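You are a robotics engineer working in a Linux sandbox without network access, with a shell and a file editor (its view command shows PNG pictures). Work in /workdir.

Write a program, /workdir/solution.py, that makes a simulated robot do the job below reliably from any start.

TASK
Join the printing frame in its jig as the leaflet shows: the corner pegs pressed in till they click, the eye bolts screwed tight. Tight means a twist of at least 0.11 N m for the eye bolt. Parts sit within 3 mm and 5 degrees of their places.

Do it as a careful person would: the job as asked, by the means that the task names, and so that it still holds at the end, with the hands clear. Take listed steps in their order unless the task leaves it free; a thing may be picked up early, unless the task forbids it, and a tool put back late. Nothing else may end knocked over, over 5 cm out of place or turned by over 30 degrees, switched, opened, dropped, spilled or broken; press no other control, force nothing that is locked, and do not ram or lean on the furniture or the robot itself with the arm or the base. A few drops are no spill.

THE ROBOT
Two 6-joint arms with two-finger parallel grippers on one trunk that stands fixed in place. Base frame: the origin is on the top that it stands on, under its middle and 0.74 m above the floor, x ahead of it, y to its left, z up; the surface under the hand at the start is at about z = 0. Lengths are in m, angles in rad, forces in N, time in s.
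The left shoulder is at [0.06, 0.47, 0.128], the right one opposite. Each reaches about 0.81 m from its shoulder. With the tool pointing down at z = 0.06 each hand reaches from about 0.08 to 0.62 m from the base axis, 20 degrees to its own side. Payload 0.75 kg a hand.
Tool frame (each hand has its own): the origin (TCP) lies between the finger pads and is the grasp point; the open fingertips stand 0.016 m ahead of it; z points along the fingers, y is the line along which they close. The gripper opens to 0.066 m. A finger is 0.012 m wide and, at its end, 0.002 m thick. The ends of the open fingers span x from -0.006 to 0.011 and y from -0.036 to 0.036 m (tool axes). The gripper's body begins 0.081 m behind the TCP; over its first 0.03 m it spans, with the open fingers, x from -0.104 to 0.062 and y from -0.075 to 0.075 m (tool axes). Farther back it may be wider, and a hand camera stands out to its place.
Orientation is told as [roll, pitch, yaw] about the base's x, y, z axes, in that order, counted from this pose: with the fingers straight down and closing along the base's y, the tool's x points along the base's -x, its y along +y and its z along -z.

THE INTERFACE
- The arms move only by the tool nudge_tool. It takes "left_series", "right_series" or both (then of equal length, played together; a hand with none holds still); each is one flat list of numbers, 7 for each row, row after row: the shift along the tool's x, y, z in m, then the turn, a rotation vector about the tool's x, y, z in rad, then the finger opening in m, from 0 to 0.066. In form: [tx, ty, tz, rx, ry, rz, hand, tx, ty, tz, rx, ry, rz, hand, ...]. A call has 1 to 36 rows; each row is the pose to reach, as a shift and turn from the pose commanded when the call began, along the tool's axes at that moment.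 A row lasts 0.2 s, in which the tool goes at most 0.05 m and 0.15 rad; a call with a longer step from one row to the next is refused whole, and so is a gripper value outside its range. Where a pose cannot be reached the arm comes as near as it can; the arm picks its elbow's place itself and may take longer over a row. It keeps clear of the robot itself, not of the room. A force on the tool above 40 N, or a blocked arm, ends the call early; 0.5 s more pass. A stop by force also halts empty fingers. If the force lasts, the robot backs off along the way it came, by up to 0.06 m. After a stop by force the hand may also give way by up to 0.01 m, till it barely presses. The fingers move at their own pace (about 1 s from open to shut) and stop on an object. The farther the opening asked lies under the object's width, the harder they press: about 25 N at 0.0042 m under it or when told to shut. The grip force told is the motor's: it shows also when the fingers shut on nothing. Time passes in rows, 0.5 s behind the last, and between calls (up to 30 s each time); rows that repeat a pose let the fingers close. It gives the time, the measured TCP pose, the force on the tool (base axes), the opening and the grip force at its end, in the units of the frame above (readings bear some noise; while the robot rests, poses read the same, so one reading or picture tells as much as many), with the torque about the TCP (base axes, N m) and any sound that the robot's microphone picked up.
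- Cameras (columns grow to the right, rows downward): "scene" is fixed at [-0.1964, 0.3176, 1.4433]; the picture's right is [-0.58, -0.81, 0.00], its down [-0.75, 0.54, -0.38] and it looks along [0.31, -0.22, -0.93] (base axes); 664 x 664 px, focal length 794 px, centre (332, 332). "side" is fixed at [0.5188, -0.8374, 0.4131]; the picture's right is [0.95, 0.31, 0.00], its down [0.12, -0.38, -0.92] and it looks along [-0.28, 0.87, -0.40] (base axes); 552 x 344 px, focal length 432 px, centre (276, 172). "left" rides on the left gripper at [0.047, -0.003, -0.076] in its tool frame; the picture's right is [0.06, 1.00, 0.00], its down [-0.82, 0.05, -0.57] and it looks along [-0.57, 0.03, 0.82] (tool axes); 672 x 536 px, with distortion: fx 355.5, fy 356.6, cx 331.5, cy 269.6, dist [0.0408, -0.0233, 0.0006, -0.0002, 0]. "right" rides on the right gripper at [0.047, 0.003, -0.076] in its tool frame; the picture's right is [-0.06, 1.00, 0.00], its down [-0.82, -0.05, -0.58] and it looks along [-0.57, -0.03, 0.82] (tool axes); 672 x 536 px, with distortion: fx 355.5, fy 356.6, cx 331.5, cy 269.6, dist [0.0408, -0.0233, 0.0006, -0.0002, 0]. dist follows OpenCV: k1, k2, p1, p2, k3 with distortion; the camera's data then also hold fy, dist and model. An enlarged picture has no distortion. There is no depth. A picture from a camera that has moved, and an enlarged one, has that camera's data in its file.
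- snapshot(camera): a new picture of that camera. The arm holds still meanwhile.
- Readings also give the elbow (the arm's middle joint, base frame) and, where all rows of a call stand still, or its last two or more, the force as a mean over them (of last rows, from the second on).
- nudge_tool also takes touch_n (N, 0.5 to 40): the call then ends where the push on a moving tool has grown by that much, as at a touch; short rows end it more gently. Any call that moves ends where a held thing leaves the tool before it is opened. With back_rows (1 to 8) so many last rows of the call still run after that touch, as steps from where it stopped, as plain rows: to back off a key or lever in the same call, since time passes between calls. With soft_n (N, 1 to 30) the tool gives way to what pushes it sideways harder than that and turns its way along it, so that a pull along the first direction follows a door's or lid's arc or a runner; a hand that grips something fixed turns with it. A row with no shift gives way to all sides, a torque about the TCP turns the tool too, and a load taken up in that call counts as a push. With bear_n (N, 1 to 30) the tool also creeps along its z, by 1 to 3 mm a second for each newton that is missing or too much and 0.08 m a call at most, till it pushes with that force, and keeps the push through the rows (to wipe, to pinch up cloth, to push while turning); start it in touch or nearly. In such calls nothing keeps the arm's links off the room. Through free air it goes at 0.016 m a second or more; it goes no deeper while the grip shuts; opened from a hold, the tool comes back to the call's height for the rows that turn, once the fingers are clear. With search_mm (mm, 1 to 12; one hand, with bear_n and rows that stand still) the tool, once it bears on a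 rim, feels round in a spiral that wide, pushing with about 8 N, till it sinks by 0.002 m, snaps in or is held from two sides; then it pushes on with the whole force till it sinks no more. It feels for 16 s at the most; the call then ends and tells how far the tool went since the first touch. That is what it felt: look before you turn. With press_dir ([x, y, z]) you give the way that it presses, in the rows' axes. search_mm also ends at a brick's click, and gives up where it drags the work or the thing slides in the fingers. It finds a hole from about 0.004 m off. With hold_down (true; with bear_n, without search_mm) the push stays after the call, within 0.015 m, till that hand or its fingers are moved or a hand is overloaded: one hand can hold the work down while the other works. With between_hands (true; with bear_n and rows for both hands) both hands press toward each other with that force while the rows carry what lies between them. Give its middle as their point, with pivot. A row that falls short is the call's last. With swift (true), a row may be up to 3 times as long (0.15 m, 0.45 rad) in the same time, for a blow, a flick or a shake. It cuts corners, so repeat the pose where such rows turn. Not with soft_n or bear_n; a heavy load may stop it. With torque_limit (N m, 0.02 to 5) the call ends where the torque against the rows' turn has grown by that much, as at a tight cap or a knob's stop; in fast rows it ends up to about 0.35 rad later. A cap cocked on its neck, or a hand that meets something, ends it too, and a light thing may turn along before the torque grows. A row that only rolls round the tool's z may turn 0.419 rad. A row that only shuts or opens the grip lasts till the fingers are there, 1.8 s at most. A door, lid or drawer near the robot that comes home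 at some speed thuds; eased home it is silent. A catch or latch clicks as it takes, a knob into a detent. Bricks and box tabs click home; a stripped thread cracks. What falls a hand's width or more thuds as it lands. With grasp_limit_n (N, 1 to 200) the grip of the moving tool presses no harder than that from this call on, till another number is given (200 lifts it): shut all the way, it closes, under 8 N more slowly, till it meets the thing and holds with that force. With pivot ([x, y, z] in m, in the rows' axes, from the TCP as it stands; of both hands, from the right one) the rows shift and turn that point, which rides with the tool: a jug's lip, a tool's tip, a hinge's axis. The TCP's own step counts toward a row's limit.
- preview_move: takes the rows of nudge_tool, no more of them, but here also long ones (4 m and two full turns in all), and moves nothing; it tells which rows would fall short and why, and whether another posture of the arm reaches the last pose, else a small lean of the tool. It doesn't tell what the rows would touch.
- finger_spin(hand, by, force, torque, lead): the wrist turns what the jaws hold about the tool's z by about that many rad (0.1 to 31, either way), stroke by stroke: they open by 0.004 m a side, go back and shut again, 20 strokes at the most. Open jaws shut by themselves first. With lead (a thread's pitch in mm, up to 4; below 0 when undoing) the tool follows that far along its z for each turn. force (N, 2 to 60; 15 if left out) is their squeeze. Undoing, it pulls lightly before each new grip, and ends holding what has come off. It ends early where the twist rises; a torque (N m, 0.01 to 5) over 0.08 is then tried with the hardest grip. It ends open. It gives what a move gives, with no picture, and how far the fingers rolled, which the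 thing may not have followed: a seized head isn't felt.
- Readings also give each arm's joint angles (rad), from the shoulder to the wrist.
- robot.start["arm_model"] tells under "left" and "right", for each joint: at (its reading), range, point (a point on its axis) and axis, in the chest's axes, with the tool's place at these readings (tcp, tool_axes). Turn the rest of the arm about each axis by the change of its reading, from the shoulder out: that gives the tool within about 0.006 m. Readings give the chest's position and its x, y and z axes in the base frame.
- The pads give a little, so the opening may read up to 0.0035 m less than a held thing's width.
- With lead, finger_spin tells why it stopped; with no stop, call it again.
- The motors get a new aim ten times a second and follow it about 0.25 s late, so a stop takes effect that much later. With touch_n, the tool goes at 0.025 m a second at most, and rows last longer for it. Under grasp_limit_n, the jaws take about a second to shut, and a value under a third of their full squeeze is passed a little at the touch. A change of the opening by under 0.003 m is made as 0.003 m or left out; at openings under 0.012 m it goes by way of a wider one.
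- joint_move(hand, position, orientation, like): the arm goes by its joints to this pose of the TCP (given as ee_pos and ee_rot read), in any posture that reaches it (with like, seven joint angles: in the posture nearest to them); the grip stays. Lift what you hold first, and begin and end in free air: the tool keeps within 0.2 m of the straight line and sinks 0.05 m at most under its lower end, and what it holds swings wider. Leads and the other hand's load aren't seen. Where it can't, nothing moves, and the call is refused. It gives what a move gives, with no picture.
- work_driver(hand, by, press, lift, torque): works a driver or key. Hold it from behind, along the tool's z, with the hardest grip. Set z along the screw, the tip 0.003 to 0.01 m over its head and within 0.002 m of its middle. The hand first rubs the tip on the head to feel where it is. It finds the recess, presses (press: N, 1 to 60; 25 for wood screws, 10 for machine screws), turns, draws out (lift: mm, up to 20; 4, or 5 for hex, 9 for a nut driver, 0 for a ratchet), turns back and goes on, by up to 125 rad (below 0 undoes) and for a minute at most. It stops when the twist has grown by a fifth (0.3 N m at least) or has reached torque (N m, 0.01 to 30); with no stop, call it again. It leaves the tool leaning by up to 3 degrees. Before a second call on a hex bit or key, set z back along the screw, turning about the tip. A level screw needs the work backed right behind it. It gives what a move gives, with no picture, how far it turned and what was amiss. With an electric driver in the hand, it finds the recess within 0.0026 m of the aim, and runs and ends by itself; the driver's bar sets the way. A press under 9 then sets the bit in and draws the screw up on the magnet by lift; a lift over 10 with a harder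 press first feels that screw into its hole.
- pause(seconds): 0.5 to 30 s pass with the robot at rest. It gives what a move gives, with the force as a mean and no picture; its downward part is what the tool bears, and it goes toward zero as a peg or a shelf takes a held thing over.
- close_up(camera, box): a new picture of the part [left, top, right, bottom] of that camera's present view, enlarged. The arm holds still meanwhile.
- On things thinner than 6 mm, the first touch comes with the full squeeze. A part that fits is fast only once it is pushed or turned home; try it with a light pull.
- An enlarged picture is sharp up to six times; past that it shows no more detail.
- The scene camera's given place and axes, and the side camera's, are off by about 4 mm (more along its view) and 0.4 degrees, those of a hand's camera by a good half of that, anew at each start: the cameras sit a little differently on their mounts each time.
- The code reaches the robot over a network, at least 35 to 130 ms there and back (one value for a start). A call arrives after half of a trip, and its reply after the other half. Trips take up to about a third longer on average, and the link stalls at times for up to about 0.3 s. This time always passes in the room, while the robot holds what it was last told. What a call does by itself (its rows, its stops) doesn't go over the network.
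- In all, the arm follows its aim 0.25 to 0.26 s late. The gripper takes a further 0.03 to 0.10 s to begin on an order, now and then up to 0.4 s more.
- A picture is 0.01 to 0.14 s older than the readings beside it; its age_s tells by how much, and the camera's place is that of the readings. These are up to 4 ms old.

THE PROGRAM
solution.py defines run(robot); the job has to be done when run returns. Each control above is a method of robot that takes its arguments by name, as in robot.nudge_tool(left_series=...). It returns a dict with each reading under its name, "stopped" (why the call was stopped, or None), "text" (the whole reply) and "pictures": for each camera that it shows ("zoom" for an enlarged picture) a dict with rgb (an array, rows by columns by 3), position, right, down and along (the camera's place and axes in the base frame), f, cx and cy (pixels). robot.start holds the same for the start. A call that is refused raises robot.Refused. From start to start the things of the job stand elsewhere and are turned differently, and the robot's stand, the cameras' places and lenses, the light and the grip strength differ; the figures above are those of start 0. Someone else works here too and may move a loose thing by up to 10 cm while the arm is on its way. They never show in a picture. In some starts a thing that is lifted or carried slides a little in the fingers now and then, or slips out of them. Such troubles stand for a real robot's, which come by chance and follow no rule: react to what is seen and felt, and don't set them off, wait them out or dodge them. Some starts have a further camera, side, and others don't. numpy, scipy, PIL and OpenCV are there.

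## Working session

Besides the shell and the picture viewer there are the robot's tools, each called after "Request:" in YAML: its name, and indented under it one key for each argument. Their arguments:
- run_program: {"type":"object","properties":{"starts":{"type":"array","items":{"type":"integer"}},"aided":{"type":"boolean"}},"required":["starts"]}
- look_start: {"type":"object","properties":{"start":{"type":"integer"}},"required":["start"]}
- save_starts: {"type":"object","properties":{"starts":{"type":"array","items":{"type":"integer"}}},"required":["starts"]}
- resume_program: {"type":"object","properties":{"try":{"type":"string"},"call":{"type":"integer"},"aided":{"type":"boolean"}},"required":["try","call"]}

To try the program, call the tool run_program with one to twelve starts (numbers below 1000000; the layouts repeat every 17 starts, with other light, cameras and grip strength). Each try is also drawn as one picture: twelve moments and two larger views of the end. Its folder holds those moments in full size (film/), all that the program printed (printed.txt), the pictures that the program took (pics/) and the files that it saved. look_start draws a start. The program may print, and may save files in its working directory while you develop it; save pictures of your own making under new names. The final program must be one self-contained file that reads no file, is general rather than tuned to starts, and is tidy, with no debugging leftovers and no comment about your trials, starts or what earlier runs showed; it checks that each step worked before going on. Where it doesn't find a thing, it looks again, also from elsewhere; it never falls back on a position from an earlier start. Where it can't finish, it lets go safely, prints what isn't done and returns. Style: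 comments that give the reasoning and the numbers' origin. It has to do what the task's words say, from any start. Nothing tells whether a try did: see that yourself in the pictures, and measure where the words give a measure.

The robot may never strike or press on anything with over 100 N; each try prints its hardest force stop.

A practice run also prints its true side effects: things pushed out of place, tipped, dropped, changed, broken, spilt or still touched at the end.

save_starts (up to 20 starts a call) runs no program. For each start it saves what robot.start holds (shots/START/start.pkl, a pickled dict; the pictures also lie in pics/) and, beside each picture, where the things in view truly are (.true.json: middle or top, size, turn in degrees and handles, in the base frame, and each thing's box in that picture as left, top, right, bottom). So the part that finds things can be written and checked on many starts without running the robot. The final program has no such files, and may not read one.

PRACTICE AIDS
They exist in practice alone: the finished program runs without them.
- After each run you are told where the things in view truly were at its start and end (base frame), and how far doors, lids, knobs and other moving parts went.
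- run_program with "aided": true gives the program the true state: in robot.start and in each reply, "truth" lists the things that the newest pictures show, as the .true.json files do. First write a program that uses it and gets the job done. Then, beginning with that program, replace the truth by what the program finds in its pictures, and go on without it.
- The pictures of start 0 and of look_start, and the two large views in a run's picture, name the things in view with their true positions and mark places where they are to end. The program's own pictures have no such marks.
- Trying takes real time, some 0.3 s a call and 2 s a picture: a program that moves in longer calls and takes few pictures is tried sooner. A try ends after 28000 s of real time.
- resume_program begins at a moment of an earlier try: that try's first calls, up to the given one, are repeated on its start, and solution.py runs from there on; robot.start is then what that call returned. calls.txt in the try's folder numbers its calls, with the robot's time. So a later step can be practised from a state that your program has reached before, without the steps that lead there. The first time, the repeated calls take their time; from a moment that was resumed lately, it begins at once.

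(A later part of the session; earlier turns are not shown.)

```bash
cd /workdir/dev; grep -n -e SETBACK -e CHECKPOINT ../runs/032_start*/log.txt | cut -c9-170 | awk '!s[$3 $4 $5 $6 $7 substr($1,1,12)]++' | head -50
```

```text
032_start16/log.txt:207:#202 SETBACK a short bar has slipped from the fingers @ call < send < follow < travel < bring < lay_bar < work < run < run < <
032_start16/log.txt:208:CHECKPOINT ck_2.1325.pkl [203]
032_start16/log.txt:347:CHECKPOINT ck_4.5037.pkl [327]
032_start16/log.txt:609:#554 SETBACK the far right peg won't go home @ press < work < run < run < <module> < _run_code < _run_module_as_main
032_start16/log.txt:610:CHECKPOINT ck_6.6971.pkl [555]
032_start16/log.txt:658:CHECKPOINT ck_7.3339.pkl [596]
032_start16/log.txt:764:CHECKPOINT ck_8.9199.pkl [689]
032_start16/log.txt:796:#715 SETBACK a bolt has slipped from the fingers @ call < step < stand_up < set_small < work < run < run < <module> < _ru
032_start16/log.txt:797:CHECKPOINT ck_9.2902.pkl [716]
032_start16/log.txt:818:CHECKPOINT ck_10.0919.pkl [740]
032_start16/log.txt:877:#787 SETBACK there is no room to stand a bolt up @ stand_up < set_small < work < run < run < <module> < _run_code < _run_
032_start16/log.txt:878:CHECKPOINT ck_10.2054.pkl [788]
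032_start16/log.txt:901:CHECKPOINT ck_11.0012.pkl [813]
032_start7/log.txt:187:#186 SETBACK a short bar has slipped from the fingers @ call < step < lower < lay_down < fetch < lay_bar < work < run < run < 
032_start7/log.txt:188:CHECKPOINT ck_2.8110.pkl [187]
032_start7/log.txt:299:CHECKPOINT ck_3.7570.pkl [287]
032_start7/log.txt:394:CHECKPOINT ck_4.8790.pkl [373]
032_start7/log.txt:462:#432 SETBACK the far left peg won't go home @ press < work < run < run < <module> < _run_code < _run_module_as_main
032_start7/log.txt:463:CHECKPOINT ck_5.1025.pkl [433]
032_start7/log.txt:499:CHECKPOINT ck_5.6610.pkl [469]
032_start7/log.txt:534:CHECKPOINT ck_6.2125.pkl [504]
032_start7/log.txt:583:CHECKPOINT ck_6.8438.pkl [546]
032_start7/log.txt:632:CHECKPOINT ck_7.4802.pkl [588]
032_start7/log.txt:682:CHECKPOINT ck_8.1258.pkl [630]
032_start7/log.txt:731:CHECKPOINT ck_8.7622.pkl [672]
032_start7/log.txt:769:CHECKPOINT ck_9.3271.pkl [708]
032_start7/log.txt:805:CHECKPOINT ck_9.8744.pkl [743]
032_start7/log.txt:1024:CHECKPOINT ck_13.2996.pkl [933]
032_start8/log.txt:311:CHECKPOINT ck_4.0622.pkl [297]
032_start8/log.txt:585:CHECKPOINT ck_7.2213.pkl [530]
032_start8/log.txt:670:#605 SETBACK a bolt has tipped in the fingers @ bring < set_small < work < run < run < <module> < _run_code < _run_mod
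032_start8/log.txt:671:CHECKPOINT ck_7.2938.pkl [606]
032_start8/log.txt:706:CHECKPOINT ck_8.3448.pkl [641]
032_start8/log.txt:762:CHECKPOINT ck_8.4714.pkl [691]
032_start8/log.txt:797:CHECKPOINT ck_9.4971.pkl [726]
032_start8/log.txt:884:CHECKPOINT ck_9.9603.pkl [804]
032_start8/log.txt:919:CHECKPOINT ck_11.0124.pkl [839]
032_start8/log.txt:1009:CHECKPOINT ck_11.4629.pkl [918]
032_start8/log.txt:1044:CHECKPOINT ck_12.5185.pkl [953]
032_start8/log.txt:1132:CHECKPOINT ck_12.9442.pkl [1030]
032_start8/log.txt:1167:CHECKPOINT ck_13.9964.pkl [1065]
032_start9/log.txt:174:#174 SETBACK a short bar isn't where it was @ take < fetch < lay_bar < work < run < run < <module> < _run_code < _ru
032_start9/log.txt:176:CHECKPOINT ck_2.3184.pkl [175]
032_start9/log.txt:252:CHECKPOINT ck_3.3895.pkl [246]
032_start9/log.txt:488:CHECKPOINT ck_6.1380.pkl [445]
032_start9/log.txt:577:#524 SETBACK a bolt has tipped in the fingers @ bring < set_small < work < run < run < <module> < _run_code < _run_mod
032_start9/log.txt:578:CHECKPOINT ck_6.2086.pkl [525]
032_start9/log.txt:613:CHECKPOINT ck_7.2868.pkl [560]
032_start9/log.txt:617:#560 SETBACK the left arm finds no clear way @ route < travel < take < fetch < set_small < work < run < run < <module
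032_start9/log.txt:618:CHECKPOINT ck_7.3108.pkl [561]
```

```bash
cd /workdir/dev; sed -n '/SET_SMALL far left/,$p' ../runs/032_start7/log.txt | grep -v innov | sed 's/  */ /g' | cut -c1-170 | head -75
```

```text
 #373 SET_SMALL far left peg
 #373 TAKE peg [ 472.6 -192.2 7.8] cpu 35
 #373 travel right [ 471. -183.7 50.1] tilt 0.45
 #375 step r z50.1 [-0.2 1.6 -0.7 6.2 0.5 -1.3] F [-2.8 -3.3 0.8] M2 w31.9 
 examine peg [ 0.1 0.1 -0.5 8.4 1.4 5.7] merit 1.08 1.00 n 2 v 29
 #378 step r z29.7 [-0.9 0.4 -0.3 1.3 0.2 1. ] F [0.2 0.4 1.1] M-3 w31.9 
 #379 step r z23.7 [-0.6 0. -1.1 -3.1 1.1 -5. ] F [-0.1 0.1 1.9] M-3 w31.9 
 #380 step r z17.7 [ 0.4 -0.1 -0.1 -1.5 3.2 -2.9] F [1.1 0.9 0.8] M-2 w31.9 *
 #381 step r z12.7 [-0.3 0.8 0.5 3.1 0.4 3.7] F [2.3 2.5 0.5] M-1 w31.9 *
 #382 step r z7.7 [-0.5 0.1 -0.6 3. 0.3 -1.4] F [0. 0.8 1.4] M-2 w31.9 *
 lower left -0.6
 #383 step r z4.7 [-0.8 -0.6 -2.4 -4.2 5.3 0.5] F [-1.7 -0.7 0.8] M-6 w31.9 
 #384 step r z4.7 [ 0.4 0.3 -1. 1. -0.1 3.5] F [ 2.2 2.1 -1. ] M1 w31.9 
 #385 step r z4.7 [ 0.7 0.2 -0.3 1.4 -1.9 3.4] F [ 2.6 2.8 -0.7] M-2 w31.9 
 #386 step r z4.7 [-0.2 0.3 -0.1 2.9 0.3 -1.5] F [ 1.6 0.8 -1.1] M4 w31.9 
 #387 grip 0.0 -> 16.4 29.0 moved [-0.1 -0.1 0. -0. -0. -0. ]
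 #388 step r z16.6 [-0. -0.1 -0.5 0.1 0.1 -0.8] F [ 0.2 0.4 -0.8] M-2 w16.4 *
 #389 step r z49.7 [-0.1 0.2 -0.3 3.5 0.8 2.4] F [-0.1 0.7 -2. ] M1 w16.4 
 took right 0.018 tilts 0.44 0.96 to [405.3 109. 21. ]
 #389 travel right [405.2 113.1 91.1] tilt 0.96
 #391 step r z91.1 [-0.5 -0.1 -1. -2.6 -4.3 8.1] F [0.1 0.4 0.7] M6 w16.4 
 in hand [ -0. -0.1 -0.3 -6.8 -101.2 7.4] merit 1.15 0.69 n 2 v 30
 #393 travel right [405.1 113.5 91.1] tilt 0.85
 #395 step r z91.1 [-0.7 0.1 -0.1 -1.9 -2.8 2.4] F [-2.4 -2.5 0. ] M4 w16.4 
 in hand [-0. -0.1 0. -3.3 1.6 3.3] merit 1.16 0.69 n 2 v 31
 #397 INSERT 
 #398 step r z68.1 [-1.4 0.5 -0.1 -0.7 -2.1 7. ] F [ 0.7 -0.4 0.2] M8 w16.4 
 #399 step r z64.1 [ 1. -1. 0.2 -0.8 1.3 -3.3] F [ 1.2 -0.2 0.3] M3 w16.4 
 #400 step r z64.1 [ 1.1 -0.2 -0.5 0.4 -2.7 1.1] F [-1.9 -3. 0.5] M-4 w16.4 
 #401 step r z64.1 [ 0.4 -0.5 -1.5 -1.8 3.3 -1.1] F [ 3.4 3.9 -0.9] M-3 w16.4 
 #402 step r z64.1 [-1. -0.5 -2.5 -6.9 5.8 -0.1] F [ 1.7 2. -1.8] M2 w16.4 
 #403 step r z64.1 [ 0.1 -0.5 -2. -4.9 4.5 -1.6] F [ 1.8 0. -0.8] M2 w16.4 
 #404 step r z64.1 [ 1.4 -0.9 -1.6 -2.8 -0. -5.9] F [ 3.5 3.9 -1.6] M5 w16.4 
 #405 step r z64.1 [-0.6 0.2 -1.1 0.2 3.3 -2.1] F [-0.3 -0.4 -0.5] M-5 w16.4 
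 #406 step r z60.2 [ 0.4 0.1 2.9 6.5 -1.8 -0.1] F [0. 0.5 1.5] M6 w16.4 *
 #407 step r z57.4 [ 0.4 0.3 3.7 6.6 -3.8 0.6] F [-0.9 -1.6 1.9] M8 w16.4 *
 #408 step r z54.6 [ 0.6 0.8 6.6 9.8 -5.7 2.3] F [-0.2 -0.7 5.6] M6 w16.4 *
 lower left 15.1
 bear [ 0. -1.2 -0.3 7. -1. -15.7]
 TEXT#410 the right tool went since the first touch: [-0.0047, -0.0005, -0.0117] stopped in row 3 (right hand): it sank and bears again, or is held from two sides; the co
 bear [ -5.1 -0.3 -11.8 -12.6 3.9 33.4]
 #410 LET_GO 
 #411 grip 28.0 -> 28.6 0.0 moved [-0.2 -0.1 0. 1. 1.3 1.5]
 #412 step r z57.1 [-1. -0.5 -1.2 -5.3 3. 6.9] F [ 0.3 0.6 -2.5] M-8 w28.6 *
 #413 step r z69.1 [-1. 0.1 -0.8 -4.5 -0.3 9.3] F [ 0.9 0.9 -1. ] M-5 w28.6 *
 #414 step r z94.1 [ 0.2 -0.1 -0.7 -3.2 -0.3 2.6] F [ 0.8 0.2 -0.9] M-4 w28.6 *
 #414 PRESS far left peg
 #416 travel left [405.3 109. 93. ] tilt 0.00
 #418 step l z93.0 [ 0.1 1. 0.5 -1.1 -5.4 -0.3] F [-2.7 3.3 -1.1] M0 w0.1 
 #420 step l z66.0 [ 0.5 0.4 0.3 -4.4 -2.4 -0.5] F [-0.3 -0.3 1.5] M1 w0.1 
 #421 step l z63.7 [ 0.3 0.6 -1.1 -0.5 2.7 -0.6] F [-1.6 2.5 0.3] M0 w0.1 *
 #422 step l z61.1 [ 0.1 0.8 1.4 2.5 -0.1 -0.6] F [-0.6 1. -0.9] M1 w0.1 *
 #423 step l z58.5 [ 0.7 0.3 0.1 2.5 -1.1 -0.6] F [-1.6 1.5 3.6] M1 w0.1 *
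 #424 step l z55.9 [ 0.7 0.4 2.7 1.5 -0.1 1.4] F [-1.5 -0.1 3. ] M2 w0.1 *
 #425 step l z53.2 [ 0.7 -0.5 5.1 -5.4 -3.4 -0.5] F [-0.7 2.6 14. ] M-2 w0.1 *
 lower left 10.4
 #426 push12 l z58.4 [0.3 2. 0. 3.5 1.9 1.3] F [-0.3 0.6 19.8] M3 w0.1 *
 #427 push18 l z58.4 [ 0.8 1.8 -0. 5.6 -2. 1.3] F [ 1.5 1. 28.2] M-2 w0.1 *
 #428 push23 l z58.4 [0.7 1.8 0.1 3.5 0.9 1.3] F [ 1. 0.8 31. ] M1 w0.1 *
 #429 push27 l z58.5 [ 0.7 1.9 -0.1 2.5 0.9 3.4] F [ 3. -0.5 38.1] M5 w0.1 *
 #430 push27 l z58.4 [0.7 1.9 0. 2.5 0.9 3.4] F [ 2.9 -1.5 38. ] M3 w0.1 *
 #431 step l z66.4 [ 0.3 0.7 -0.5 5.5 3.9 -3.7] F [-0.9 -0.1 -1.8] M-3 w0.1 *
 #432 step l z93.0 [ 0.2 0.3 -0.3 1.5 0.8 -3.6] F [ 0.1 -0.7 -1.4] M0 w0.1 
#432 SETBACK the far left peg won't go home @ press < work < run < run < <module> < _run_code < _run_module_as_main
CHECKPOINT ck_5.1025.pkl [433]
 #433 PUT_ASIDE 
 #434 grip 6.1 -> 6.0 0.1 moved [ 0. -0.3 1.7 -2. -1.1 0.1]
 #434 PUT_ASIDE 
 #435 grip 34.6 -> 34.5 0.0 moved [-0.4 -0.3 0.9 1. -0. -1. ]
 #435 RECOUNT 
 thing peg holder [ 326.8 -363.6 15. ] 1.57 False (array([ 335., -370., 15.]), array([ 8.2, -6.4, 0. ]), -90.0, 0)
 thing bolt holder [330.2 374.9 12. ] 1.54 False None
 thing bolt [435.4 437.2 8.1] 1.40 False (array([440., 434., 7.]), array([ 4.6, -3.2, -1.1]), -57.0, 100)
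 thing peg [ 435.8 -306.1 7.8] 1.25 False (array([ 444., -312., 8.]), array([ 8.2, -5.9, 0.2]), -167.0, 79)
 thing peg [ 345.7 -445. 7.8] 1.25 False (array([ 355., -452., 8.]), array([ 9.3, -7. , 0.2]), 134.0, 79)
```

```bash
cd /workdir/dev; for s in 7 8 9 16; do echo == $s; awk '/ INSERT/{p=1;printf "INS:"} p&&/lower left/{printf " L%s",$3} p&&/ bear /{printf " bear%s", substr($0,10,22)} /LET_GO/{p=0} / PRESS /{q=1} q&&/lower left/{printf " | P%s",$3} q&&/snap/{printf " snap"} /SET_SMALL|SCREW/{q=0;printf "\n"}' ../runs/032_start$s/log.txt | sed 's/  */ /g' | grep .; done
```

```text
== 7
INS: L15.1 bear[ 0. -1.2 -0.3 7 bear[ -5.1 -0.3 -11.8 -12 | P10.4 | P10.6 | P10.6 | P10.6 | P10.4 | P10.4 | P10.5 | P10.5 | P10.4 | P10.8 snap
INS: L16.2 bear[ -1.2 0. -12.3 13 bear[-0.8 0.4 -3.3 14. 1 | P7.2 snap
INS: L15.2 bear[ -0.9 -3.3 -14.4 -2 | P7.2 snap
INS: L14.6 bear[-3.4 1.5 -8.1 -8.3 1 bear[ 0.5 -0.3 -3.2 1.5 - | P10.0 snap
INS: L0.8
INS: L0.4
== 8
INS: L15.3 bear[ 1.5 -0.5 -13.4 4 bear[ -0.9 -2.7 -2.5 28 | P6.7 snap
INS: L13.1 bear[ 0.4 -0.1 -13.2 1 | P8.8 snap
INS: L12.8 bear[-0.5 -0.2 -7.9 -1.9 - bear[ 0.4 2. -6.8 -23 | P6.8 snap
INS: L6.3 bear[ 0.1 -0.1 -5.8 -0.3 - | P8.8 snap
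INS: L-0.5
INS: L7.8 L0.9
== 9
INS: L14.5 bear[ 1.4 -0.7 -9.6 -0.9 - bear[-1.7 -2.4 -3.2 26.8 - | P7.7 snap
INS: L15.4 bear[ -2.3 1.3 -14.3 -12 | P8.7 snap
INS: L14.7 bear[ -1.1 -2.5 -13.3 9 | P9.0 snap
INS: L14.6 bear[ -2.1 -1.2 -10.6 1 bear[ 1.4 -1.4 -4.9 6. | P6.6 snap
== 16
INS: L1.0 | P8.7 snap
INS: L15.5 bear[-1.3 -3.5 -9.5 17.3 bear[ 1.2 3.4 -7.3 34.3 - | P7.3 snap
INS: L14.7 bear[ -0.3 -3.6 -0.2 5 bear[ 2.3 0.9 -11.7 -7 | P11.1 | P11.2 | P10.6 snap
INS: L14.3 bear[ 4.7 -3. -12.1 8 bear[-1.5 -0.3 -4.1 21.7 - | P7.1 snap
INS: L1.2
INS: L1.2
```

```bash
cd /workdir/dev; grep -B3 -m3 'passed its limit' ../runs/032_start16/log.txt | sed 's/  */ /g' | cut -c1-200; grep -m2 -B3 -A3 'blocked' ../runs/032_start7/log.txt | sed 's/  */ /g' | cut -c1-200;  echo; for s in 7 8 9 16; do grep -A1 snap ../runs/032_start$s/log.txt | grep push | sed 's/  */ /g' | cut -c1-120; done
```

```text
 #547 push18 l z58.9 [-2. 0.7 0. 4.4 4.2 -1. ] F [ 0.7 -0.4 24. ] M3 w0.0 *
 #548 push23 l z58.9 [-1.9 0.8 -0.2 2.5 6.3 1. ] F [-0.4 0.2 34.4] M0 w0.0 *
 #549 push27 l z58.7 [-1.8 0.8 -0.1 2.5 6.3 1. ] F [ 0.1 -0.6 36.2] M-2 w0.0 *
 TEXT#550 stops so far: 1, the hardest at 45 N stopped (left hand): the force on the tool passed its limit at 45 N (the readings are from after the stop); the commanded pose is now the measured one
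 #550 push30 l z58.6 [-1.7 1.1 0.9 4.5 6.2 1. ] F [-1.3 1.8 -0.6] M-3 w0.1 *
 #551 push33 l z59.5 [-2.9 1. -1.2 4.5 7.2 -1. ] F [-1.5 1.3 39.9] M-1 w0.0 *
 TEXT#552 stops so far: 2, the hardest at 45 N stopped (left hand): the force on the tool passed its limit at 41 N (the readings are from after the stop); the commanded pose is now the measured one
--
 #584 push18 l z58.5 [-1.6 1.5 -0.1 3.3 4. -2.1] F [-1.5 -0.3 27.8] M1 w0.0 *
 #585 push23 l z58.4 [-1.6 1.6 0. 3.3 4. -2.1] F [ 0.8 1.3 33.4] M0 w0.0 *
 #586 push27 l z58.4 [-1.6 1.9 -0.1 6.3 3.9 -1.1] F [-0.2 1.4 36. ] M-8 w0.0 *
 TEXT#587 stops so far: 3, the hardest at 45 N stopped (left hand): the force on the tool passed its limit at 42 N (the readings are from after the stop); the commanded pose is now the measured one

 #774 push23 l z58.7 [-1.6 3.9 -8.8 14.3 14.1 3.9] F [ 5.4 -2.8 15.2] M3 w0.1 *
 #827 push18 l z51.1 [ 0.9 0.4 -2.4 3.8 5. 1.4] F [ 1.8 -1.8 24.3] M4 w0.1 *
 #882 push23 r z49.2 [-0.6 0.2 -1.9 0. 2.6 0.1] F [ 2.7 3.6 31.2] M-3 w0.1 *
 #929 push18 r z54.0 [ 0.7 -3.5 -6.1 -10.8 7.3 -13.2] F [ 1.7 1.4 18. ] M-3 w0.1 *
 #352 push18 l z54.2 [ 0.1 1.8 -4.9 9.2 6.3 2.7] F [ 2.8 -2.1 21. ] M-1 w0.0 *
 #429 push18 l z54.7 [ 0.7 2. -5.3 8.8 3.2 2.3] F [ 2.7 -3.8 16.3] M2 w0.0 *
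 #481 push18 r z54.0 [-1.3 -1. -5.3 -6.5 4.9 -2.1] F [-0.4 2.3 17.9] M-5 w0.0 *
 #526 push18 r z55.0 [ 0.5 -1.9 -5.7 -7.9 3.6 -4. ] F [ 3.6 4. 17. ] M-3 w0.0 *
 #293 push23 l z51.7 [-0.3 2.2 -3.3 4.4 2.5 2.4] F [ 2.5 -2.5 28.1] M0 w0.1 *
 #341 push18 l z53.8 [ 0.6 0.6 -4.4 3.5 0.5 3.7] F [ 1.5 -5.6 19.7] M2 w0.1 *
 #388 push23 r z53.9 [ 0.2 0.1 -4.6 0.4 3.2 -6.3] F [ 6.3 5.9 21.1] M-4 w0.1 *
 #441 push23 r z54.1 [ 0.5 -1. -4.9 -0.2 2. -4.3] F [ 2.6 6. 18.8] M-5 w0.1 *
 #415 push18 l z54.8 [-1.9 2.4 -5.3 6.2 10.4 0.6] F [ 3.6 -2. 17.8] M6 w0.0 *
 #467 push27 l z50.9 [-1.2 0.3 -1.5 -3.3 0.6 5.1] F [ 2.7 -3.1 26.8] M1 w0.0 *
 #633 push40 l z58.8 [ 0.1 5.5 -9.7 18.6 15.5 8.1] F [-1.2 2.3 0. ] M1 w0.0 *
 #685 push18 l z52.5 [-0.6 1. -3.8 3.7 0.8 -1.5] F [-0.4 -2.9 24. ] M-1 w0.4 *
```

```bash
cd /workdir/dev; sed -n '585,672p' ../runs/032_start8/log.txt | grep -v -e innov | sed 's/  */ /g' | cut -c1-150 | awk '/TAKE/{n++} n>=1' | grep -v -e 'step . z[0-9]\.' | tail -62
```

```text
 #538 step l z22.8 [-0.2 -0.7 0.2 3.5 0.9 -1.2] F [-0.2 0.8 1.1] M-1 w41.6 
 #539 step l z17.6 [ 1.2 1.1 -0.6 -0.8 -0. -3.1] F [-0.3 -0.4 0.4] M0 w41.6 *
 #540 step l z12.2 [ 0.2 0.6 -0.4 -0.1 1.9 -3. ] F [1.2 0.8 0.9] M-3 w41.6 *
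 lower left -0.2
 #549 grip 0.0 -> 27.2 27.1 moved [-0. 0.1 0.1 0.6 1.9 0. ]
 #550 step l z16.4 [ 0.4 -0.1 0.3 0.8 -0.2 -0.3] F [ 1.3 0.6 -0.5] M2 w27.2 *
 #551 step l z48.8 [ 0.2 0.1 0.5 -1.6 -1.6 -1.8] F [ 0.4 0.1 -2.5] M-4 w27.2 
 took left 0.028 tilts 0.02 0.00 to [360.5 177.7 8.8]
 #551 LAY_DOWN 
 #551 travel left [330. 169.6 50.2] tilt 0.00
 #553 step l z50.2 [ 0.4 -0.1 0. -5.3 -1.3 4.7] F [ 0. -0.5 1.5] M-1 w27.2 
 #554 step l z25.2 [ 0. 0. -0.3 -3.1 -1.1 3.3] F [0.9 0.2 1.2] M3 w27.2 
 #555 step l z20.9 [-0.5 -0.4 -0.8 -3.1 -1.1 1.4] F [0.3 0.1 0.3] M-1 w27.2 *
 #556 step l z17.0 [-1. 0.6 -0.8 5.1 3. 0.3] F [-1.6 0.5 0.5] M2 w27.2 *
 #557 step l z13.1 [-0.2 -0.1 -0.3 -1.8 -1.9 -0.5] F [-0.4 -0.2 0.2] M3 w27.2 *
 lower left -0.2
 #559 LET_GO 
 #560 grip 38.0 -> 38.2 0.0 moved [-1.3 1.4 -2.6 8.5 7.3 0.9]
 #561 step l z10.4 [ 0.6 0. 0.9 3.8 1.1 -1.2] F [ 0. 0. -1.7] M3 w38.2 *
 #562 step l z22.4 [-0.1 -0.1 0.2 -0.4 1.2 0.6] F [ 0.9 -0.3 -0.8] M-2 w38.2 *
 #563 step l z47.4 [ 0.1 -0.1 0.9 -0.6 1.4 -1. ] F [-0.2 -1. -1.6] M-1 w38.2 *
 examine bolt [ -1.2 0.8 -0.4 41.5 -28.5 46.8] merit 1.00 1.00 n 1 v 37
 #565 TAKE bolt [337.4 172.7 6.5] cpu 57
 #565 travel left [329. 170. 46.7] tilt 0.00
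 #567 step l z46.7 [-0.8 -0.6 -0.1 1.2 0.6 -0.9] F [-1.1 0.2 1.7] M6 w42.2 
 examine bolt [-0.3 -0.2 -0.5 5.5 -2.9 6.6] merit 1.00 1.00 n 1 v 38
 #570 step l z26.1 [ 1. 0.1 0.1 0.3 0.8 -3. ] F [-0.9 -0.7 1.1] M-2 w42.2 
 #571 step l z20.1 [-0.4 -0.2 -0.3 1.2 1.3 6.1] F [0.2 0. 1.6] M2 w42.2 
 #572 step l z14.6 [-0.1 -0. -0.4 2.2 -1.7 0.2] F [ 0.9 -0.1 0.8] M-2 w42.2 *
 lower left -0.4
 #576 grip 0.0 -> 27.4 27.0 moved [ 1.2 -1.1 0.1 -2.3 -2.8 0. ]
 #577 step l z13.6 [ 0.5 0.2 0.6 2.1 -0.2 -0.3] F [ 0. 0. -2.] M0 w27.4 *
 #578 step l z46.1 [ 0.2 -0. 0.2 -2.5 -3.9 1.6] F [ 0.3 0. -1.4] M1 w27.4 
 took left 0.028 tilts 0.01 1.69 to [409.1 44.7 28. ]
 in hand [ 2.4 0. -0.4 -28.7 0.1 -28.6] merit 0.81 0.92 n 22 v 39
 #580 STAND_UP 
 #580 travel left [305.6 19.4 93.5] tilt 1.00
 #582 step l z93.5 [-0.9 -0.5 -1.4 -3.6 5.3 2.8] F [-0.5 3.3 0.7] M-3 w27.4 
 #584 step l z63.5 [-0.7 0.3 -0.5 -1.4 0.5 2.6] F [-0.4 -0.1 -0.3] M7 w27.4 *
 #585 step l z48.5 [-0.6 0.2 -0.7 -0.3 0.9 -3.2] F [-1.1 -0.9 0.8] M7 w27.4 *
 #586 step l z48.5 [ 0. 1.7 -1.7 7.4 0.1 6.6] F [ 0.4 -2.1 -1.8] M-7 w27.4 *
 #587 step l z50.9 [ 1.3 0. -0.2 2.6 0.7 2.8] F [ 0.7 -0.3 -1. ] M3 w27.2 *
 #588 step l z52.9 [ 2.2 0.7 -1. -1. -2.1 7.1] F [ 0.1 -1.5 -2.6] M3 w27.2 *
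 #589 step l z54.5 [ 3.6 1.4 -0.9 4.1 -0.9 2.2] F [ 1.4 -0.2 -2.2] M-1 w27.0 *
 #590 step l z55.8 [ 4.9 2.2 -0.1 1.6 -2.9 13.8] F [ 2.2 -1.1 -2.1] M-1 w26.8 *
 #591 step l z56.6 [ 5. 2.1 1. 4. -3.4 11.1] F [ 1.4 -0.1 -2.2] M-5 w26.8 *
 #592 step l z57.0 [ 6.3 2.3 0.9 0.6 -6.4 11.1] F [ 1.3 -1.6 -2.2] M-3 w26.8 *
 #593 step l z57.0 [ 5.6 3.1 0.1 1.9 0.4 11.6] F [ 2.6 -2.7 0. ] M4 w26.8 
 #594 step l z57.0 [ 5.1 3.3 -0.2 3.7 0.4 12.5] F [ 2.3 1.8 -1.1] M2 w26.8 
 #595 step l z57.0 [ 2.8 1. 0.2 -1.8 -1.3 6.9] F [ 1.5 -0.4 0.2] M3 w26.6 
 #596 step l z57.0 [ 2.1 0.6 0.1 -1.8 -1.3 6.9] F [ 0.6 0. -0.7] M-1 w26.6 
 #597 step l z57.0 [ 1.8 0.5 0.2 -1.8 -1.3 6.9] F [ 1.7 0.5 -0.3] M0 w26.6 
 #598 step l z57.0 [-0.3 -0.6 0.3 0.1 -0.5 -3.3] F [ 1.6 -1.5 0.2] M2 w26.4 
 #599 step l z57.0 [-0.3 -0.6 0.4 0.1 -0.5 -3.3] F [-0.7 -0.3 0.3] M-3 w26.4 
 #600 step l z57.0 [-0.6 -0.1 0.2 -2.7 -1.4 -0.6] F [-1.1 1.1 0.3] M2 w26.4 *
 #601 step l z87.3 [ 0.6 0.7 -0.3 2. 1.1 0.2] F [-0.3 -0.3 -1.7] M-1 w26.4 *
 #601 travel left [409.5 41.8 102. ] tilt 0.46
 #603 step l z102.0 [ 0.3 0.6 -1.9 6.7 1.4 -5. ] F [ 3. -2.5 0.2] M-1 w26.4 
 in hand [ 0.3 0.8 -0.4 -39.7 118.3 -117.4] merit 0.92 0.90 n 22 v 40
#605 SETBACK a bolt has tipped in the fingers @ bring < set_small < work < run < run < <module> < _run_code < _run_mod
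CHECKPOINT ck_7.2938.pkl [606]
 #606 PUT_ASIDE 
```

```bash
cd /workdir/dev; for s in 7 8 9 16; do echo == $s; sed -n '/SET_SMALL left eye/,$p' ../runs/032_start$s/log.txt | grep -e 'in hand' -e examine -e SETBACK -e took -e 'grip 0.0 -> 2' -e STAND | sed 's/  */ /g' | cut -c1-110 | head -34; done; cat vs.py; ./py vs.py 032_start8 36-41
```

```text
== 7
 examine bolt [-0.1 -0.1 -0.1 -9.2 1.8 2.3] merit 1.09 1.00 n 1 v 38
 #947 grip 0.0 -> 28.2 28.8 moved [ 0.3 0.1 0.2 -1. 2. 3. ]
 took left 0.028 tilts 0.01 1.73 to [404.2 55.1 28. ]
 in hand [ -1.1 0.2 0. -53.6 1.1 -24.1] merit 1.45 0.92 n 2 v 39
 #951 STAND_UP 
 in hand [ -0.1 0.3 0.5 -53.6 30. 7.2] merit 1.19 0.91 n 2 v 40
 examine bolt [ -0.3 -0.2 -0.6 -0.3 -6.5 -27. ] merit 1.40 1.00 n 2 v 41
 examine bolt [ 0.6 1.3 -1.7 0.8 -1. 3.8] merit 1.32 1.00 n 2 v 42
 #1151 grip 0.0 -> 28.2 28.8 moved [ 0.1 0.1 0.1 0. -0. 0. ]
 took left 0.028 tilts 0.00 1.69 to [403.8 -44.9 28. ]
 in hand [-0.5 0. -0.4 -0.6 51. 11.6] merit 1.35 0.92 n 2 v 43
 #1155 STAND_UP 
 in hand [ -0.1 0.1 0.8 -28. 51.3 9.7] merit 1.39 0.91 n 2 v 44
 examine bolt [ -0.1 0.5 -0.3 5.2 -12.8 -1.5] merit 1.38 1.00 n 2 v 45
== 8
 examine bolt [ -0.1 -0.1 0. 17.9 -8.2 -16.9] merit 0.91 1.00 n 1 v 36
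 #549 grip 0.0 -> 27.2 27.1 moved [-0. 0.1 0.1 0.6 1.9 0. ]
 took left 0.028 tilts 0.02 0.00 to [360.5 177.7 8.8]
 examine bolt [ -1.2 0.8 -0.4 41.5 -28.5 46.8] merit 1.00 1.00 n 1 v 37
 examine bolt [-0.3 -0.2 -0.5 5.5 -2.9 6.6] merit 1.00 1.00 n 1 v 38
 #576 grip 0.0 -> 27.4 27.0 moved [ 1.2 -1.1 0.1 -2.3 -2.8 0. ]
 took left 0.028 tilts 0.01 1.69 to [409.1 44.7 28. ]
 in hand [ 2.4 0. -0.4 -28.7 0.1 -28.6] merit 0.81 0.92 n 22 v 39
 #580 STAND_UP 
 in hand [ 0.3 0.8 -0.4 -39.7 118.3 -117.4] merit 0.92 0.90 n 22 v 40
#605 SETBACK a bolt has tipped in the fingers @ bring < set_small < work < run < run < <module> < _run_code < 
 #607 grip 0.0 -> 26.4 27.4 moved [ 0.6 0.8 -0. -0.4 -2. 0.4]
 in hand [ -0.1 0. 0.2 -32.4 -16.5 -56.8] merit 1.06 0.89 n 2 v 41
 examine bolt [ 0.3 -0. -0.8 20.7 -6.9 -12.4] merit 1.20 1.00 n 2 v 42
 #658 grip 0.0 -> 28.0 26.9 moved [ 0.1 -0.1 0.3 -0. 0. -0. ]
 took left 0.028 tilts 0.29 1.34 to [409.1 44.7 28. ]
 in hand [ -0.4 0.1 1.4 39.5 -102.9 2. ] merit 1.32 0.90 n 2 v 43
 #662 STAND_UP 
 in hand [ 0.6 -0.1 -0.5 -0.6 91.1 4. ] merit 1.07 0.91 n 2 v 44
#690 SETBACK a bolt has tipped in the fingers @ bring < set_small < work < run < run < <module> < _run_code < 
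 #692 grip 0.0 -> 28.0 27.6 moved [-0.1 0.9 -0.2 1.3 1.1 -0.5]
 in hand [ 0.1 -0. -0. 5.7 8.2 1.6] merit 1.13 0.91 n 2 v 45
 examine bolt [ 0.6 -0.4 -0.7 -42.2 -4.9 7.1] merit 1.06 1.00 n 2 v 46
 #737 grip 0.0 -> 28.2 26.8 moved [ 1.1 0.6 -0.2 -3. 1.6 -1.5]
 took left 0.028 tilts 0.34 0.30 to [501.3 169.6 10.7]
 examine bolt [ -1.1 -0.5 -0.6 -39.6 35.3 -9.6] merit 1.22 1.00 n 1 v 47
 examine bolt [ -0.3 -0. -0.3 -28.9 -7.8 -2.1] merit 1.22 1.00 n 1 v 48
 #772 grip 0.0 -> 28.0 27.0 moved [-0.2 0.2 -0.1 2. -1. -1. ]
 took left 0.028 tilts 0.03 1.70 to [409.1 44.7 28. ]
 in hand [ 2.9 0.1 -1.6 15.9 155.8 2.1] merit 1.21 0.91 n 2 v 49
 #776 STAND_UP 
 in hand [-0.4 -0.3 1.8 53.7 75.9 2.7] merit 1.43 0.90 n 2 v 50
#803 SETBACK a bolt has tipped in the fingers @ bring < set_small < work < run < run < <module> < _run_code < 
 #805 grip 0.0 -> 28.0 27.2 moved [ 0.4 0.9 0.4 1.6 -0.5 -0.6]
== 9
 examine bolt [ 0.9 0.3 -1.7 39. 6. -0.2] merit 1.18 1.00 n 2 v 29
 #460 grip 0.0 -> 27.5 33.0 moved [ 1.1 -0.9 0.6 -2. -0.1 0.2]
 took left 0.028 tilts 0.04 0.00 to [457.3 125.5 9.2]
 examine bolt [ -0.1 -1.2 0.2 121. 42.8 17.2] merit 1.25 1.00 n 1 v 30
 examine bolt [ 0.2 0.1 -0.1 34.6 24.4 12.4] merit 1.15 1.00 n 1 v 31
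 #494 grip 0.0 -> 28.0 32.6 moved [ 0. -0.1 0.4 0. -0. 0. ]
 took left 0.028 tilts 0.04 1.71 to [353.8 5.8 28. ]
 in hand [ 0.7 -0.2 -0.8 -37.6 36.4 -24.3] merit 1.42 0.93 n 2 v 32
 #498 STAND_UP 
 in hand [-0.4 -0. 1.4 36.8 78.3 -7.4] merit 1.37 0.91 n 2 v 33
#524 SETBACK a bolt has tipped in the fingers @ bring < set_small < work < run < run < <module> < _run_code < 
 #526 grip 0.0 -> 28.0 33.2 moved [-0.7 0.9 0.7 -1.7 1.1 0.3]
 in hand [-0.1 0. 0.2 5.4 3.1 6.3] merit 1.40 0.91 n 2 v 34
#560 SETBACK the left arm finds no clear way @ route < travel < take < fetch < set_small < work < run < run < 
#581 SETBACK the left arm finds no clear way @ route < travel < take < fetch < set_small < work < run < run < 
#602 SETBACK the left arm finds no clear way @ route < travel < take < fetch < set_small < work < run < run < 
#623 SETBACK the left arm finds no clear way @ route < travel < take < fetch < set_small < work < run < run < 
#644 SETBACK the left arm finds no clear way @ route < travel < take < fetch < set_small < work < run < run < 
#665 SETBACK the left arm finds no clear way @ route < travel < take < fetch < set_small < work < run < run < 
#686 SETBACK the left arm finds no clear way @ route < travel < take < fetch < set_small < work < run < run < 
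#707 SETBACK the left arm finds no clear way @ route < travel < take < fetch < set_small < work < run < run < 
#728 SETBACK the left arm finds no clear way @ route < travel < take < fetch < set_small < work < run < run < 
#749 SETBACK the left arm finds no clear way @ route < travel < take < fetch < set_small < work < run < run < 
== 16
 examine bolt [ -0. -0.1 -0. -15.2 -12.6 -5.3] merit 0.97 1.00 n 1 v 40
 #701 grip 0.0 -> 27.9 30.8 moved [ 0.9 -0.1 0. -4.2 -4.8 4. ]
 took left 0.028 tilts 0.02 1.75 to [363.2 206.5 28. ]
 in hand [ -0.4 0.2 -1. -71. -54.4 16.4] merit 1.40 0.92 n 2 v 41
 #705 STAND_UP 
#715 SETBACK a bolt has slipped from the fingers @ call < step < stand_up < set_small < work < run < run < <mo
 examine bolt [-1.4 -0.1 2.8 19.8 12.5 -0.1] merit 1.13 1.00 n 2 v 42
 #754 grip 0.0 -> 28.1 31.1 moved [ 0.2 -0.1 -0. 0.4 -0.9 0. ]
 took left 0.028 tilts 0.02 0.00 to [420.7 142.2 16.2]
 examine bolt [ -0.4 0.1 -1.7 29.3 -132.3 6.2] merit 1.06 1.00 n 1 v 43
 examine bolt [ 0.4 0. -1.2 -27.5 2.9 2.5] merit 1.04 1.00 n 1 v 44
 #783 grip 0.0 -> 28.1 31.5 moved [ 0.1 0.2 -0.2 -0. -0. 0. ]
 took left 0.028 tilts 0.03 1.74 to [363.2 206.5 28. ]
 in hand [ -0.2 -0.6 5. 16.1 465.2 57.6] merit 0.54 0.95 n 22 v 45
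 #787 STAND_UP 
#787 SETBACK there is no room to stand a bolt up @ stand_up < set_small < work < run < run < <module> < _run_c
 examine bolt [ 0.3 0. -0.8 -19.3 3.4 4.3] merit 1.30 1.00 n 2 v 46
 #830 grip 0.0 -> 28.1 30.8 moved [-0.1 -0. 0.1 0. 0. -0. ]
 took left 0.028 tilts 0.02 1.72 to [363.2 206.5 28. ]
 in hand [ 0.3 0.1 -0.6 -10.1 -19.8 -5.8] merit 1.39 0.93 n 2 v 47
 #834 STAND_UP 
 in hand [ 0.2 -0. 0.3 2.8 33.8 5.6] merit 1.46 0.89 n 2 v 48
 examine bolt [ 0.2 0.2 0.5 14.6 -6.8 40.4] merit 1.42 1.00 n 2 v 49
 examine bolt [ 0.7 0.8 -2.2 -1.9 -10.2 3.4] merit 1.08 1.00 n 2 v 50
 #1033 grip 0.0 -> 28.1 31.0 moved [ 0.2 0.9 -0.1 2.8 -0.4 -1. ]
 took left 0.028 tilts 0.01 1.73 to [362.4 106.5 28. ]
 in hand [ 0.5 0.2 -1.8 2.1 6.3 -21.1] merit 1.45 0.91 n 2 v 51
 #1037 STAND_UP 
 in hand [ 0.3 -0.1 -0.2 6.5 41.4 -7.1] merit 1.37 0.90 n 2 v 52
 examine bolt [ 0. -1.4 -1.5 14.6 16.8 -1.5] merit 1.23 1.00 n 2 v 53
import sys,cv2,numpy as np,glob
ims=[]
for a in sys.argv[1:]:
    if 'start' in a: run=glob.glob('/workdir/runs/*'+a)[0];continue
    lo,hi=(a.split('-')*2)[:2] if '-' in a else (a,a)
    for k in range(int(lo),int(hi)+1):
        im=cv2.imread(run+'/v/%03d.jpg'%k)
        if im is not None: ims.append(im)
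c=min(5,len(ims))
while len(ims)%c: ims.append(ims[0]*0)
cv2.imwrite('/tmp/a.png',np.vstack([np.hstack(ims[i:i+c]) for i in range(0,len(ims),c)]))
```

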